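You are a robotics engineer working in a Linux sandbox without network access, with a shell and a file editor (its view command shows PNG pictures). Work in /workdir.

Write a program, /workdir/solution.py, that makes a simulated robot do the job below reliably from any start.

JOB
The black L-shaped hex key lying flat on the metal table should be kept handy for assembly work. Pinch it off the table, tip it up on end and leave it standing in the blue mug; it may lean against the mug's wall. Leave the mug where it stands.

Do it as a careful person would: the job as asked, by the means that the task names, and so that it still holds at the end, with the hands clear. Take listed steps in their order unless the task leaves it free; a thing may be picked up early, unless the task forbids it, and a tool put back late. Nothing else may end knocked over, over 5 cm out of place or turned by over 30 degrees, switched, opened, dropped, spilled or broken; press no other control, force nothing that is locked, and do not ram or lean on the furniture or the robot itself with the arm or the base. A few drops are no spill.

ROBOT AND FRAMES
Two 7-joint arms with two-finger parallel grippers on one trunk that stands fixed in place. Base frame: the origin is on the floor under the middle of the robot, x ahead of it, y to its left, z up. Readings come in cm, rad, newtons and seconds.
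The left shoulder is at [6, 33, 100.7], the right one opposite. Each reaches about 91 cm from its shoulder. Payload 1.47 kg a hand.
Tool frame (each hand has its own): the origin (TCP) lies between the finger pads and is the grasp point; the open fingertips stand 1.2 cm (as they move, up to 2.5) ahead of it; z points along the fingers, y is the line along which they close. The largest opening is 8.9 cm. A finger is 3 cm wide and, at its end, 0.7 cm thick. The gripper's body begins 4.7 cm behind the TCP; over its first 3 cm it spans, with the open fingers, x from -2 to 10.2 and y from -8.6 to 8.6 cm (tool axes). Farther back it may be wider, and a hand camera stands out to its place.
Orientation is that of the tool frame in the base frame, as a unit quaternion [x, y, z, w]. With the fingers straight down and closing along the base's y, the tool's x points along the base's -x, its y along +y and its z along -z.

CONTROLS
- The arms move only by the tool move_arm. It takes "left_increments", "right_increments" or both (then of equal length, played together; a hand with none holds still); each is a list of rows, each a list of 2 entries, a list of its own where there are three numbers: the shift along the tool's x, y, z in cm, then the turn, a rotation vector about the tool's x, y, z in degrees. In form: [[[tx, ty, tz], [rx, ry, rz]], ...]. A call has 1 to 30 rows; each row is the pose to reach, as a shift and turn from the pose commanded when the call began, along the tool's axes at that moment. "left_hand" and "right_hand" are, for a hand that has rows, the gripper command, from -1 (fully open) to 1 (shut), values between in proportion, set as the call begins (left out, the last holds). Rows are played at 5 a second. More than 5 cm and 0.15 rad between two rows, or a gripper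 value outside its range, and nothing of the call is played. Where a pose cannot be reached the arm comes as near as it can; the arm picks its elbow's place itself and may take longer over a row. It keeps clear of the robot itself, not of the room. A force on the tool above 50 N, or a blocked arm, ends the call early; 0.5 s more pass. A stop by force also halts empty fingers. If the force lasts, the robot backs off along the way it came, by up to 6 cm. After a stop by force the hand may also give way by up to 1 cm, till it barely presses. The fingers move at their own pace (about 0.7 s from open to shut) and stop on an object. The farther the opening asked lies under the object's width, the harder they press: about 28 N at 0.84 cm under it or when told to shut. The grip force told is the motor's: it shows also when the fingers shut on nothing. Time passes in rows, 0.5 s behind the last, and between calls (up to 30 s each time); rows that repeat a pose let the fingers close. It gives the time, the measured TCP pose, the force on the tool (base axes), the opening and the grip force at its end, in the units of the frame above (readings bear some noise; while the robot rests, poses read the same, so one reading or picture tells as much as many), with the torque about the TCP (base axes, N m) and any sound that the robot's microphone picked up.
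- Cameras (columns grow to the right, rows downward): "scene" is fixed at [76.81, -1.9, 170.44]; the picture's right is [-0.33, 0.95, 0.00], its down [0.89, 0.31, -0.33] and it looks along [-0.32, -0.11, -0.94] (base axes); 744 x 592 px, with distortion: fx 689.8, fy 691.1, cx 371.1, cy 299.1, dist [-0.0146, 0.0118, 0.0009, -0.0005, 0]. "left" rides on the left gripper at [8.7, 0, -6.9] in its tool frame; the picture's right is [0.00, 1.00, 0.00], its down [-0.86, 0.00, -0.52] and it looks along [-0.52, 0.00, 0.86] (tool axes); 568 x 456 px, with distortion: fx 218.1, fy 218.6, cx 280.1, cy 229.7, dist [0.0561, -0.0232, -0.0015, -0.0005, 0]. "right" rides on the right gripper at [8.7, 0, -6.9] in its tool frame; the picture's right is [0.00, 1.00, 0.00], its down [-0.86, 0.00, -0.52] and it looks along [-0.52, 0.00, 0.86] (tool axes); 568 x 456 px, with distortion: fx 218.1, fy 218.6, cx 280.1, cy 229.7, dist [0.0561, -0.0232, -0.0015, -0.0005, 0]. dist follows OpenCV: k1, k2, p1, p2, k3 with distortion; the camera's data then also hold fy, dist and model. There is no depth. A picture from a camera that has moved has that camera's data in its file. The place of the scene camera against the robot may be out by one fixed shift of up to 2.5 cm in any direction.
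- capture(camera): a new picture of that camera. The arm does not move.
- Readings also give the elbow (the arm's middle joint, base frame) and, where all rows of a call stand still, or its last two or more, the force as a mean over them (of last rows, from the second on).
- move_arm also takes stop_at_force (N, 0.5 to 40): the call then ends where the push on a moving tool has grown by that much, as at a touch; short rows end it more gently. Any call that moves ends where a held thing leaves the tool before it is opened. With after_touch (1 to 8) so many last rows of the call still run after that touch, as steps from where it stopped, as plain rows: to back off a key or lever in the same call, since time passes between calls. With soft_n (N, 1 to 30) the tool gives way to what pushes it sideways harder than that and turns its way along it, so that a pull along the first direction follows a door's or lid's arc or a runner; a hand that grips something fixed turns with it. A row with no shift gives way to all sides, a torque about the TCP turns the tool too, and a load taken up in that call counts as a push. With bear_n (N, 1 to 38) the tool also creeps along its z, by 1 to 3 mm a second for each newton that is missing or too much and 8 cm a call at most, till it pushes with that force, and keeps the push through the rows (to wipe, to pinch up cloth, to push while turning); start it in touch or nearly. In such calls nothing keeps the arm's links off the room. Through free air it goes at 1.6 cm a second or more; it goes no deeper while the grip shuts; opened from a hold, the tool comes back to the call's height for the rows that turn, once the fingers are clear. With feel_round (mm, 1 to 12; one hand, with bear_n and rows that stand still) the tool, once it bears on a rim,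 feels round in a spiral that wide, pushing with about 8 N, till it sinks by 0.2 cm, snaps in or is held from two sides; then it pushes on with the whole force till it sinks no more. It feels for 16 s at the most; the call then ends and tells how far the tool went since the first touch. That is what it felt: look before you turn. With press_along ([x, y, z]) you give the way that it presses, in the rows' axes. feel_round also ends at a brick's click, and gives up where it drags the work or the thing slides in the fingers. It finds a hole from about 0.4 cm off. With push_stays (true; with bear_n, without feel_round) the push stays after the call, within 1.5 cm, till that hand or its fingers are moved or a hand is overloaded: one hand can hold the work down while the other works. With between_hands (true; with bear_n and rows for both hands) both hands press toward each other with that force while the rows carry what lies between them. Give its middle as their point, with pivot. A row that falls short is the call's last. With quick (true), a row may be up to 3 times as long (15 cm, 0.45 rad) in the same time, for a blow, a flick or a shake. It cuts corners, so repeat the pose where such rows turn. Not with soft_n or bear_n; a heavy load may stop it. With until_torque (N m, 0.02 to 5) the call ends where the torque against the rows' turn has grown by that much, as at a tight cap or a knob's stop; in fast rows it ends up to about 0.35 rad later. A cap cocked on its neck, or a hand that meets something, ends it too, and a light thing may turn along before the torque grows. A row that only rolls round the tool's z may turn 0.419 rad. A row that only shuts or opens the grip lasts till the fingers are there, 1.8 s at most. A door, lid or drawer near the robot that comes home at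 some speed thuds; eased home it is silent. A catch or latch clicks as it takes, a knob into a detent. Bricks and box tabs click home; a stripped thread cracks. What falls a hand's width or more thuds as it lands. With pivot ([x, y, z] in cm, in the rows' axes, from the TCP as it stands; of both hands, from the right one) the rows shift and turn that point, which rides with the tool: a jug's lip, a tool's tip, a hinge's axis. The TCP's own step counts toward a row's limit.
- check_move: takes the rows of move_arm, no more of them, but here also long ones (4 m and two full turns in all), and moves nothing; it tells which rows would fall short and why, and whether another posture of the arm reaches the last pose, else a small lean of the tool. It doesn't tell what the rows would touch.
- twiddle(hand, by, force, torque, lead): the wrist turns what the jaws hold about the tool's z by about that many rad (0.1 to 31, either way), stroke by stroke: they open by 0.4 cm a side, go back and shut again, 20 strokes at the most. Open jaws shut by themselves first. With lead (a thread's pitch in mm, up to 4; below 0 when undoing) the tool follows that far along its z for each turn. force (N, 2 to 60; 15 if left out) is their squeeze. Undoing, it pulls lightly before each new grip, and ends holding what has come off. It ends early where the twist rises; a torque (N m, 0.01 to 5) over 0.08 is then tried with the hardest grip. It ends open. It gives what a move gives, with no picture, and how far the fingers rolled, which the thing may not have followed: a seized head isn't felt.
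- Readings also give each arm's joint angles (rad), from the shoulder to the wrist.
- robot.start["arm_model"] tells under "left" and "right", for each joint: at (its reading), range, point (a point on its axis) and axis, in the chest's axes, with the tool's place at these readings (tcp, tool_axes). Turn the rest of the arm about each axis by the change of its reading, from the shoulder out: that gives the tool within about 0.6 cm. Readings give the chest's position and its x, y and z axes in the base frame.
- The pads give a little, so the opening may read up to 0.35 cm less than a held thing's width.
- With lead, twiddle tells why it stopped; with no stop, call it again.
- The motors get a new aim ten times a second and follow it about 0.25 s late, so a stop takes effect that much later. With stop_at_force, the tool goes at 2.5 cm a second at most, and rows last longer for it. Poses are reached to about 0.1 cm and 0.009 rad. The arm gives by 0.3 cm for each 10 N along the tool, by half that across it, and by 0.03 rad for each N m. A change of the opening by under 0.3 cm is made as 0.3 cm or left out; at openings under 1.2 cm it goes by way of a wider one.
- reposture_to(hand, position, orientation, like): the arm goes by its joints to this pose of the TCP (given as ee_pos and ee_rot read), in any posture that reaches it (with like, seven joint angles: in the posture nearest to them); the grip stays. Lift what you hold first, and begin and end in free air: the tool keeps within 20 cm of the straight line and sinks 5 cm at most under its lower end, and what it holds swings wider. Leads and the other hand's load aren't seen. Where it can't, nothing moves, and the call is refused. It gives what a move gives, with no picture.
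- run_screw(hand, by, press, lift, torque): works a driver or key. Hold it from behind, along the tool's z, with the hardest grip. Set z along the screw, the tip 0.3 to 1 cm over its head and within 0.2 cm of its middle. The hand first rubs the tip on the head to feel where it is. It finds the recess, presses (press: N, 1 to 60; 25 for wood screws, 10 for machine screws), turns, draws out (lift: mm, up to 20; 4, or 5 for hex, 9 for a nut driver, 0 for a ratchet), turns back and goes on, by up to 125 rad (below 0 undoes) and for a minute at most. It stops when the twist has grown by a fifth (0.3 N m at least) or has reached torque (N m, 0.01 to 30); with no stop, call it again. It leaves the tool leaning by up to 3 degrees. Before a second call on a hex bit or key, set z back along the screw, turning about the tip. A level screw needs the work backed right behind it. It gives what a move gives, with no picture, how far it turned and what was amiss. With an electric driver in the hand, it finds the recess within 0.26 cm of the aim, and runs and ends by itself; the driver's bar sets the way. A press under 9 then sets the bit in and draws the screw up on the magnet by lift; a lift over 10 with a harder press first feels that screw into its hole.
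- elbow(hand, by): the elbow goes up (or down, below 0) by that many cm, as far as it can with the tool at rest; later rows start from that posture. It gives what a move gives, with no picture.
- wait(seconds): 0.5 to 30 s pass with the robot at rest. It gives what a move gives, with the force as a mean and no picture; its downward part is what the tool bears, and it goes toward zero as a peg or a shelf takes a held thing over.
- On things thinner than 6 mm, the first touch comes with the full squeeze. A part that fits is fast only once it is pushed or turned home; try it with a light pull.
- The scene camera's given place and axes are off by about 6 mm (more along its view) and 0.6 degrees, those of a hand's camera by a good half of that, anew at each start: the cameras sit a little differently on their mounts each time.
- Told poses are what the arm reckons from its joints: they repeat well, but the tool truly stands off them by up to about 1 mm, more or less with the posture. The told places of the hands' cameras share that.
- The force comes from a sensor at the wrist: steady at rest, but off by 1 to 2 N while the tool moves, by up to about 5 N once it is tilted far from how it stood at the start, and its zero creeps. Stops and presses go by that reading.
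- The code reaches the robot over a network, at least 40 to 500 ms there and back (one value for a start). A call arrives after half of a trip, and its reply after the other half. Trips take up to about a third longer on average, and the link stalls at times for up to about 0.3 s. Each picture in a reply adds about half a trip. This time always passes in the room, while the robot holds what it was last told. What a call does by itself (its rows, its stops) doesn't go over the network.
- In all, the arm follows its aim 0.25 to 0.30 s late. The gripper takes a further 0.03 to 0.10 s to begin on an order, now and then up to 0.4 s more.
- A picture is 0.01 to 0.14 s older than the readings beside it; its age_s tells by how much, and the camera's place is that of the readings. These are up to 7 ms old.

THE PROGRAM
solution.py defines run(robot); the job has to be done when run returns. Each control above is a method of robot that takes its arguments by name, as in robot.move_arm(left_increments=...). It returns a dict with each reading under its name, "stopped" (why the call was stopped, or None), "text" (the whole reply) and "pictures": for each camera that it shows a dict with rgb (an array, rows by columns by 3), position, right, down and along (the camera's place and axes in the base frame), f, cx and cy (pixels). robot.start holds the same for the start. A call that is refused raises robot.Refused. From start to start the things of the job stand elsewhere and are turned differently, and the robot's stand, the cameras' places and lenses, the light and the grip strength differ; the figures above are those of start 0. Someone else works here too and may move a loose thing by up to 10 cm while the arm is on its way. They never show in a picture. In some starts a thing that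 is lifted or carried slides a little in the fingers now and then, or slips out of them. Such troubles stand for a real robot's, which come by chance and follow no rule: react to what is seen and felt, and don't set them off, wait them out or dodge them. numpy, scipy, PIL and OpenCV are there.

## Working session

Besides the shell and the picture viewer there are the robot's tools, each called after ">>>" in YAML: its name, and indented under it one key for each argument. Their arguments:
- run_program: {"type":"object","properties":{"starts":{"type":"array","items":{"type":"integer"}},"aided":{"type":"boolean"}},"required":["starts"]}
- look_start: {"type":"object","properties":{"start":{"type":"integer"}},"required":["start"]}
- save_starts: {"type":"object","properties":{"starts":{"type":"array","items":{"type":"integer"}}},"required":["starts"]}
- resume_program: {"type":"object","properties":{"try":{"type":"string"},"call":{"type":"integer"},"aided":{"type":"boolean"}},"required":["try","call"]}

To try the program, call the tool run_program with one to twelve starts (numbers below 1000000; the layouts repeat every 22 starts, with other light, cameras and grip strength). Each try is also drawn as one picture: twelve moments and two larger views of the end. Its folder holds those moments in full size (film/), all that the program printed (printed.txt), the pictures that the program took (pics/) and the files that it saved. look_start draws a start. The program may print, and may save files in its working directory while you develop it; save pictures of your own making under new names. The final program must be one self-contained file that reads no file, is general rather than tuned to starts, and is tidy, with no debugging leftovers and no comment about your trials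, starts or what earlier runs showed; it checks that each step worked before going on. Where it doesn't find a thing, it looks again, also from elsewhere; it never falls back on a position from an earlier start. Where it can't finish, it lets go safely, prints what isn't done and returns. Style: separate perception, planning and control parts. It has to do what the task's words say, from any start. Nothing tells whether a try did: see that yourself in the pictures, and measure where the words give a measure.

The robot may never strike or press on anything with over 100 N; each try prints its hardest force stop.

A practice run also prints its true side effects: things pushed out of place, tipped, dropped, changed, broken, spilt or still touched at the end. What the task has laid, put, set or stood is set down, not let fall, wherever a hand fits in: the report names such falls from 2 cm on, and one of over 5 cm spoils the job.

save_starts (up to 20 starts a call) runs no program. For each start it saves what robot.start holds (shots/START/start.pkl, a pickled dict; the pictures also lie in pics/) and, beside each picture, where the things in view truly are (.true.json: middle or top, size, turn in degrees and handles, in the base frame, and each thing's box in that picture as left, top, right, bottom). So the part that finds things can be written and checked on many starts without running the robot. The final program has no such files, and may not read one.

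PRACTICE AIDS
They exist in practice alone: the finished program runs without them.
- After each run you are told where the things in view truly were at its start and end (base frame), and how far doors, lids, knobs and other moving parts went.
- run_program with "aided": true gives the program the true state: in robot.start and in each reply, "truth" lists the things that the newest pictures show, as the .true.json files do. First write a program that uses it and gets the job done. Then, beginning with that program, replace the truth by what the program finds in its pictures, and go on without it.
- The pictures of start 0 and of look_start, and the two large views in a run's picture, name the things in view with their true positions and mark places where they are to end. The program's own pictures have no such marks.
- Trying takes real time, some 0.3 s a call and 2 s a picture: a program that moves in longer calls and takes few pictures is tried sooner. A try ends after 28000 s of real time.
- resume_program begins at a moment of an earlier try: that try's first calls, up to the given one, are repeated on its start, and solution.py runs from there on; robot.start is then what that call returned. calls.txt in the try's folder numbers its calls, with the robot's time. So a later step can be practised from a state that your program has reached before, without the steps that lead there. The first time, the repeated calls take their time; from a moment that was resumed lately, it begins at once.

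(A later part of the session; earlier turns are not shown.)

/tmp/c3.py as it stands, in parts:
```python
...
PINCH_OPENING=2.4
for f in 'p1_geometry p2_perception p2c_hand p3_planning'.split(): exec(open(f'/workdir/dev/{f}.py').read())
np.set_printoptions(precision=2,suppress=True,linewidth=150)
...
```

View /tmp/a.png

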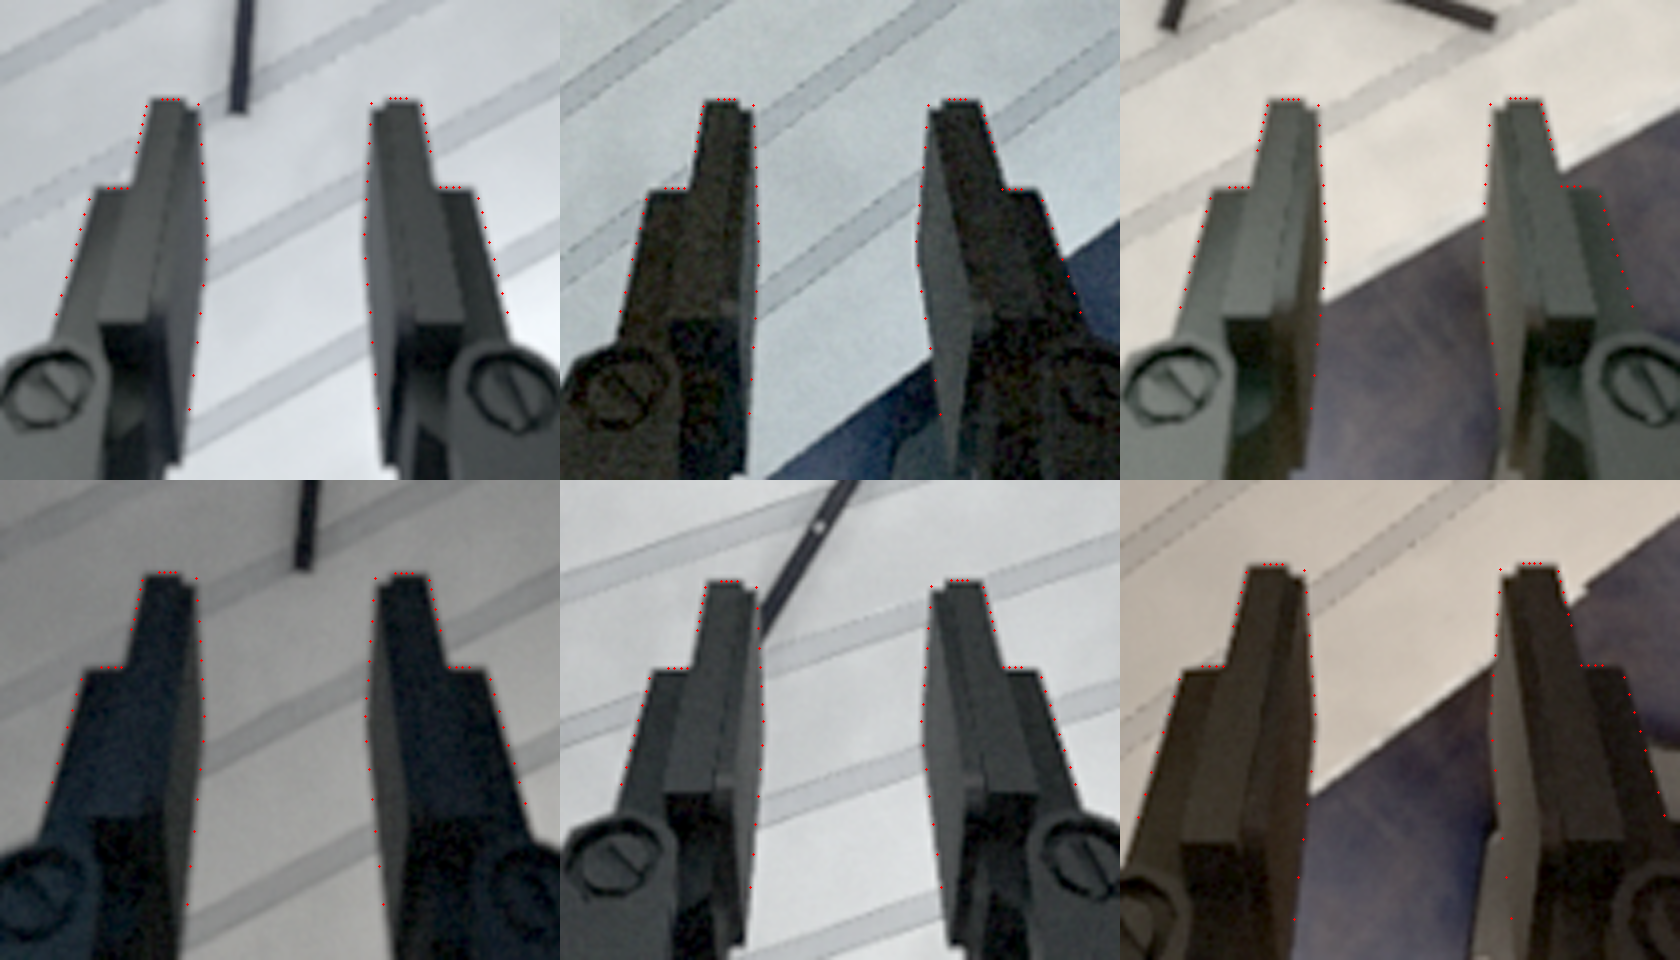

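```bash
cd /workdir; sed -i "s/p2_perception p2c_hand/p2_perception p2b_table p2c_hand/" /tmp/c3.py; python3 /tmp/c3.py
```

```text
0 [ 0.48  0.18 -0.64] vs bundle [ 0.37  0.13 -0.38] t 0.47
    0 key [-0.03 -0.06] -0.7 sc 0.97 m 1.00 | mug [7.67 6.4 ] sc 0.26 m 0.10 px [610. 144.] t 0.3
    1 key [-0.04  0.03] -0.6 sc 0.98 m 1.00 | mug [-0.18  0.94] sc 0.35 m 0.62 px [314. 362.] t 0.6
    2 key [-0.05 -0.07] -0.6 sc 0.99 m 0.99 | mug [-3.66 24.9 ] sc 0.10 m 0.03 px [  69. -502.] t 0.4
    5 key [-0.04 -0.02] -0.7 sc 0.95 m 1.00 | mug [7.71 6.66] sc 0.28 m 0.11 px [622. 138.] t 0.2
1 [-0.44  0.27  0.12] vs bundle [-0.81  0.37  0.66] t 0.23
    0 key [-0.02  0.3 ] 0.1 sc 1.00 m 1.00 | mug [ 1.4  25.27] sc 0.20 m 0.10 px [552. 457.] t 0.5
    1 key [-0.47  0.28] 0.1 sc 0.96 m 1.00 | mug [38.28  2.99] sc 0.36 m 0.13 px [113. 426.] t 0.6
    2 key [ 0.08 -0.21] 0.2 sc 1.00 m 0.99 | mug [ 6.54 56.69] sc 0.32 m 0.23 px [ 2731. -2317.] t 0.6
    5 key [-0.02  0.28] 0.1 sc 0.98 m 1.00 | mug [8.03 9.  ] sc 0.21 m 0.08 px [566. 467.] t 0.3
2 [-0.01 -0.56 -0.54] vs bundle [-0.02 -0.44 -0.54] t 0.24
    0 key [0.04 0.02] 0.4 sc 0.98 m 1.00 | mug [0.1  0.03] sc 0.47 m 0.88 px [428.  29.] t 0.3
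    1 key [-0.05  0.03] 0.5 sc 1.00 m 1.00 | mug [-8.24  7.04] sc 0.32 m 0.13 px [386. 269.] t 0.5
    2 key [-0.01 -0.04] 0.5 sc 0.98 m 1.00 | mug [ 0.19 -0.06] sc 0.67 m 0.73 px [112.  61.] t 0.5
    5 key [0.04 0.03] 0.4 sc 0.98 m 1.00 | mug [0.09 0.  ] sc 0.36 m 0.90 px [437.  19.] t 0.3
3 [0.19 0.23 0.09] vs bundle [0.18 0.17 0.1 ] t 0.26
    0 key [-0.01  0.08] -0.0 sc 0.99 m 1.00 | mug [-0.05 -0.  ] sc 0.63 m 0.72 px [507. 229.] t 0.3
    1 key [-0.03  0.1 ] 0.1 sc 0.99 m 0.99 | mug [-0.    0.04] sc 0.62 m 0.63 px [275. 343.] t 0.5
    2 key [-0.05  0.04] -0.1 sc 0.99 m 1.00 | mug [-2.95  8.01] sc 0.25 m 0.08 px [ 264. -124.] t 0.4
    5 key [-0.01  0.05] 0.0 sc 0.99 m 1.00 | mug [-0.03 -0.05] sc 0.61 m 0.87 px [521. 227.] t 0.2
4 [-0.05 -0.14 -0.7 ] vs bundle [ 0.01 -0.08 -0.75] t 0.24
    0 key [-0.   -0.02] 0.2 sc 0.96 m 1.00 | mug [-10.6   6.3] sc 0.22 m 0.12 px [434. -25.] t 0.3
    1 key [-0.1 -0.1] 0.2 sc 0.91 m 1.00 | mug [28.41 -3.27] sc 0.30 m 0.24 px [403. 267.] t 0.5
    2 key [ 0.05 -0.12] 0.0 sc 0.96 m 1.00 | mug [ 0.1  -0.11] sc 0.33 m 0.46 px [65. 42.] t 0.4
    5 key [ 0.01 -0.02] 0.2 sc 0.96 m 1.00 | mug [-10.71   6.55] sc 0.22 m 0.12 px [443. -39.] t 0.3
5 [ 0.28 -0.51 -0.98] vs bundle [-0.11 -0.41 -0.47] t 0.29
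    0 key [0.04 0.02] -0.4 sc 1.00 m 1.00 | mug [1.86 8.26] sc 0.25 m 0.11 px [572. 200.] t 0.3
    1 key [-0.32  0.08] -0.2 sc 1.00 m 0.99 | mug [0.8  8.36] sc 0.23 m 0.15 px [292. 354.] t 0.3
    2 key [ 0.03 -0.34] -0.4 sc 1.00 m 1.00 | mug [ 5.61 46.15] sc 0.20 m 0.13 px [ 227. -318.] t 0.3
    5 key [0.07 0.01] -0.4 sc 1.00 m 1.00 | mug [1.61 8.56] sc 0.25 m 0.11 px [589. 197.] t 0.3
6 [ 0.23 -0.   -0.04] vs bundle [ 0.05 -0.03  0.08] t 0.18
    0 key [0.11 0.03] -0.3 sc 0.99 m 1.00 | mug [ 1.59 16.75] sc 0.18 m 0.07 px [641. 149.] t 0.2
    1 key [0.05 0.15] -0.2 sc 1.00 m 1.00 | mug [7.46 5.35] sc 0.20 m 0.14 px [311. 373.] t 0.3
    2 key [-0.01 -0.1 ] -0.1 sc 0.98 m 0.99 | mug [-26.6 -56.4] sc 0.00 m 0.00 px [  17. -854.] t 0.2
    5 key [ 0.1  -0.01] -0.4 sc 1.00 m 1.00 | mug [ 1.44 17.03] sc 0.16 m 0.07 px [660. 145.] t 0.2
7 [ 0.05  0.06 -0.17] vs bundle [ 0.24  0.02 -0.34] t 0.23
    0 key [-0.   -0.06] -0.4 sc 0.98 m 1.00 | mug [-26.6 -56.4] sc 0.00 m 0.00 px [558. 484.] t 0.2
    1 key [ 0.15 -0.12] -0.4 sc 0.95 m 0.99 | mug [44.8  2.1] sc 0.23 m 0.20 px [ 92. 440.] t 0.2
    2 key [0.01 0.11] -0.1 sc 0.99 m 1.00 | mug [ 7.59 59.87] sc 0.30 m 0.18 px [ 10000. -10000.] t 0.2
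    5 key [-0.01 -0.08] -0.4 sc 0.97 m 1.00 | mug [-26.6 -56.4] sc 0.00 m 0.00 px [577. 502.] t 0.2
8 [-0.28 -0.2  -0.81] vs bundle [-0.19 -0.27 -0.87] t 0.18
    0 key [ 0.07 -0.08] -0.0 sc 0.95 m 1.00 | mug [8.15 6.83] sc 0.27 m 0.09 px [622. 214.] t 0.2
    1 key [ 0.16 -0.01] 0.3 sc 1.00 m 1.00 | mug [42.03 -2.55] sc 0.30 m 0.26 px [279. 376.] t 0.3
    2 key [-0.03 -0.  ] 0.1 sc 0.98 m 0.99 | mug [-27.3 -70.7] sc 0.00 m 0.00 px [ 233. -837.] t 0.2
    5 key [ 0.11 -0.14] 0.3 sc 0.55 m 0.85 | mug [ 1.48 15.48] sc 0.27 m 0.09 px [634. 214.] t 0.2
9 [-0.04 -0.33 -0.14] vs bundle [-0.2  -0.23  0.01] t 0.23
    0 key [0.06 0.04] 0.1 sc 0.94 m 1.00 | mug [ 9.28 49.29] sc 0.07 m 0.06 px [494. 497.] t 0.2
    1 key [-0.18  0.02] 0.2 sc 0.92 m 0.99 | mug [-2.19 16.15] sc 0.24 m 0.10 px [ 67. 416.] t 0.2
    2 key [ 0.16 -0.18] 0.3 sc 1.00 m 1.00 | mug [-27.3 -70.7] sc 0.00 m 0.00 px [1441. -433.] t 0.2
    5 key [0.07 0.07] 0.1 sc 0.98 m 1.00 | mug [-27.3 -70.7] sc 0.00 m 0.00 px [503. 508.] t 0.3
10 [-0.26  0.07  0.79] vs bundle [-0.3   0.11  0.55] t 0.23
    0 key [-0.03  0.08] 0.3 sc 0.96 m 1.00 | mug [-10.41  14.67] sc 0.12 m 0.06 px [ 529. -122.] t 0.3
    1 key [-0.24  0.18] 0.1 sc 1.00 m 1.00 | mug [29.18 -8.09] sc 0.26 m 0.17 px [429. 295.] t 0.6
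    2 key [-0.07 -0.05] 0.1 sc 0.99 m 0.99 | mug [37.37 11.12] sc 0.23 m 0.10 px [-52. -69.] t 0.5
    5 key [-0.    0.09] 0.3 sc 0.97 m 1.00 | mug [-10.12  16.64] sc 0.10 m 0.04 px [ 546. -145.] t 0.3
11 [-0.08 -0.31 -0.4 ] vs bundle [-0.11 -0.22 -0.24] t 0.23
    0 key [-0.09  0.06] 0.8 sc 0.98 m 1.00 | mug [-2.03 17.02] sc 0.22 m 0.12 px [707. 258.] t 0.2
    1 key [-0.15 -0.12] 0.9 sc 0.99 m 0.99 | mug [-3.   16.76] sc 0.29 m 0.13 px [260. 410.] t 0.3
    2 key [0.1  0.04] 0.7 sc 0.99 m 1.00 | mug [-37.4 -43.9] sc 0.00 m 0.00 px [ 10000. -10000.] t 0.2
    5 key [-0.08  0.05] 0.8 sc 0.87 m 1.00 | mug [-2.38 17.47] sc 0.14 m 0.09 px [730. 257.] t 0.2
```

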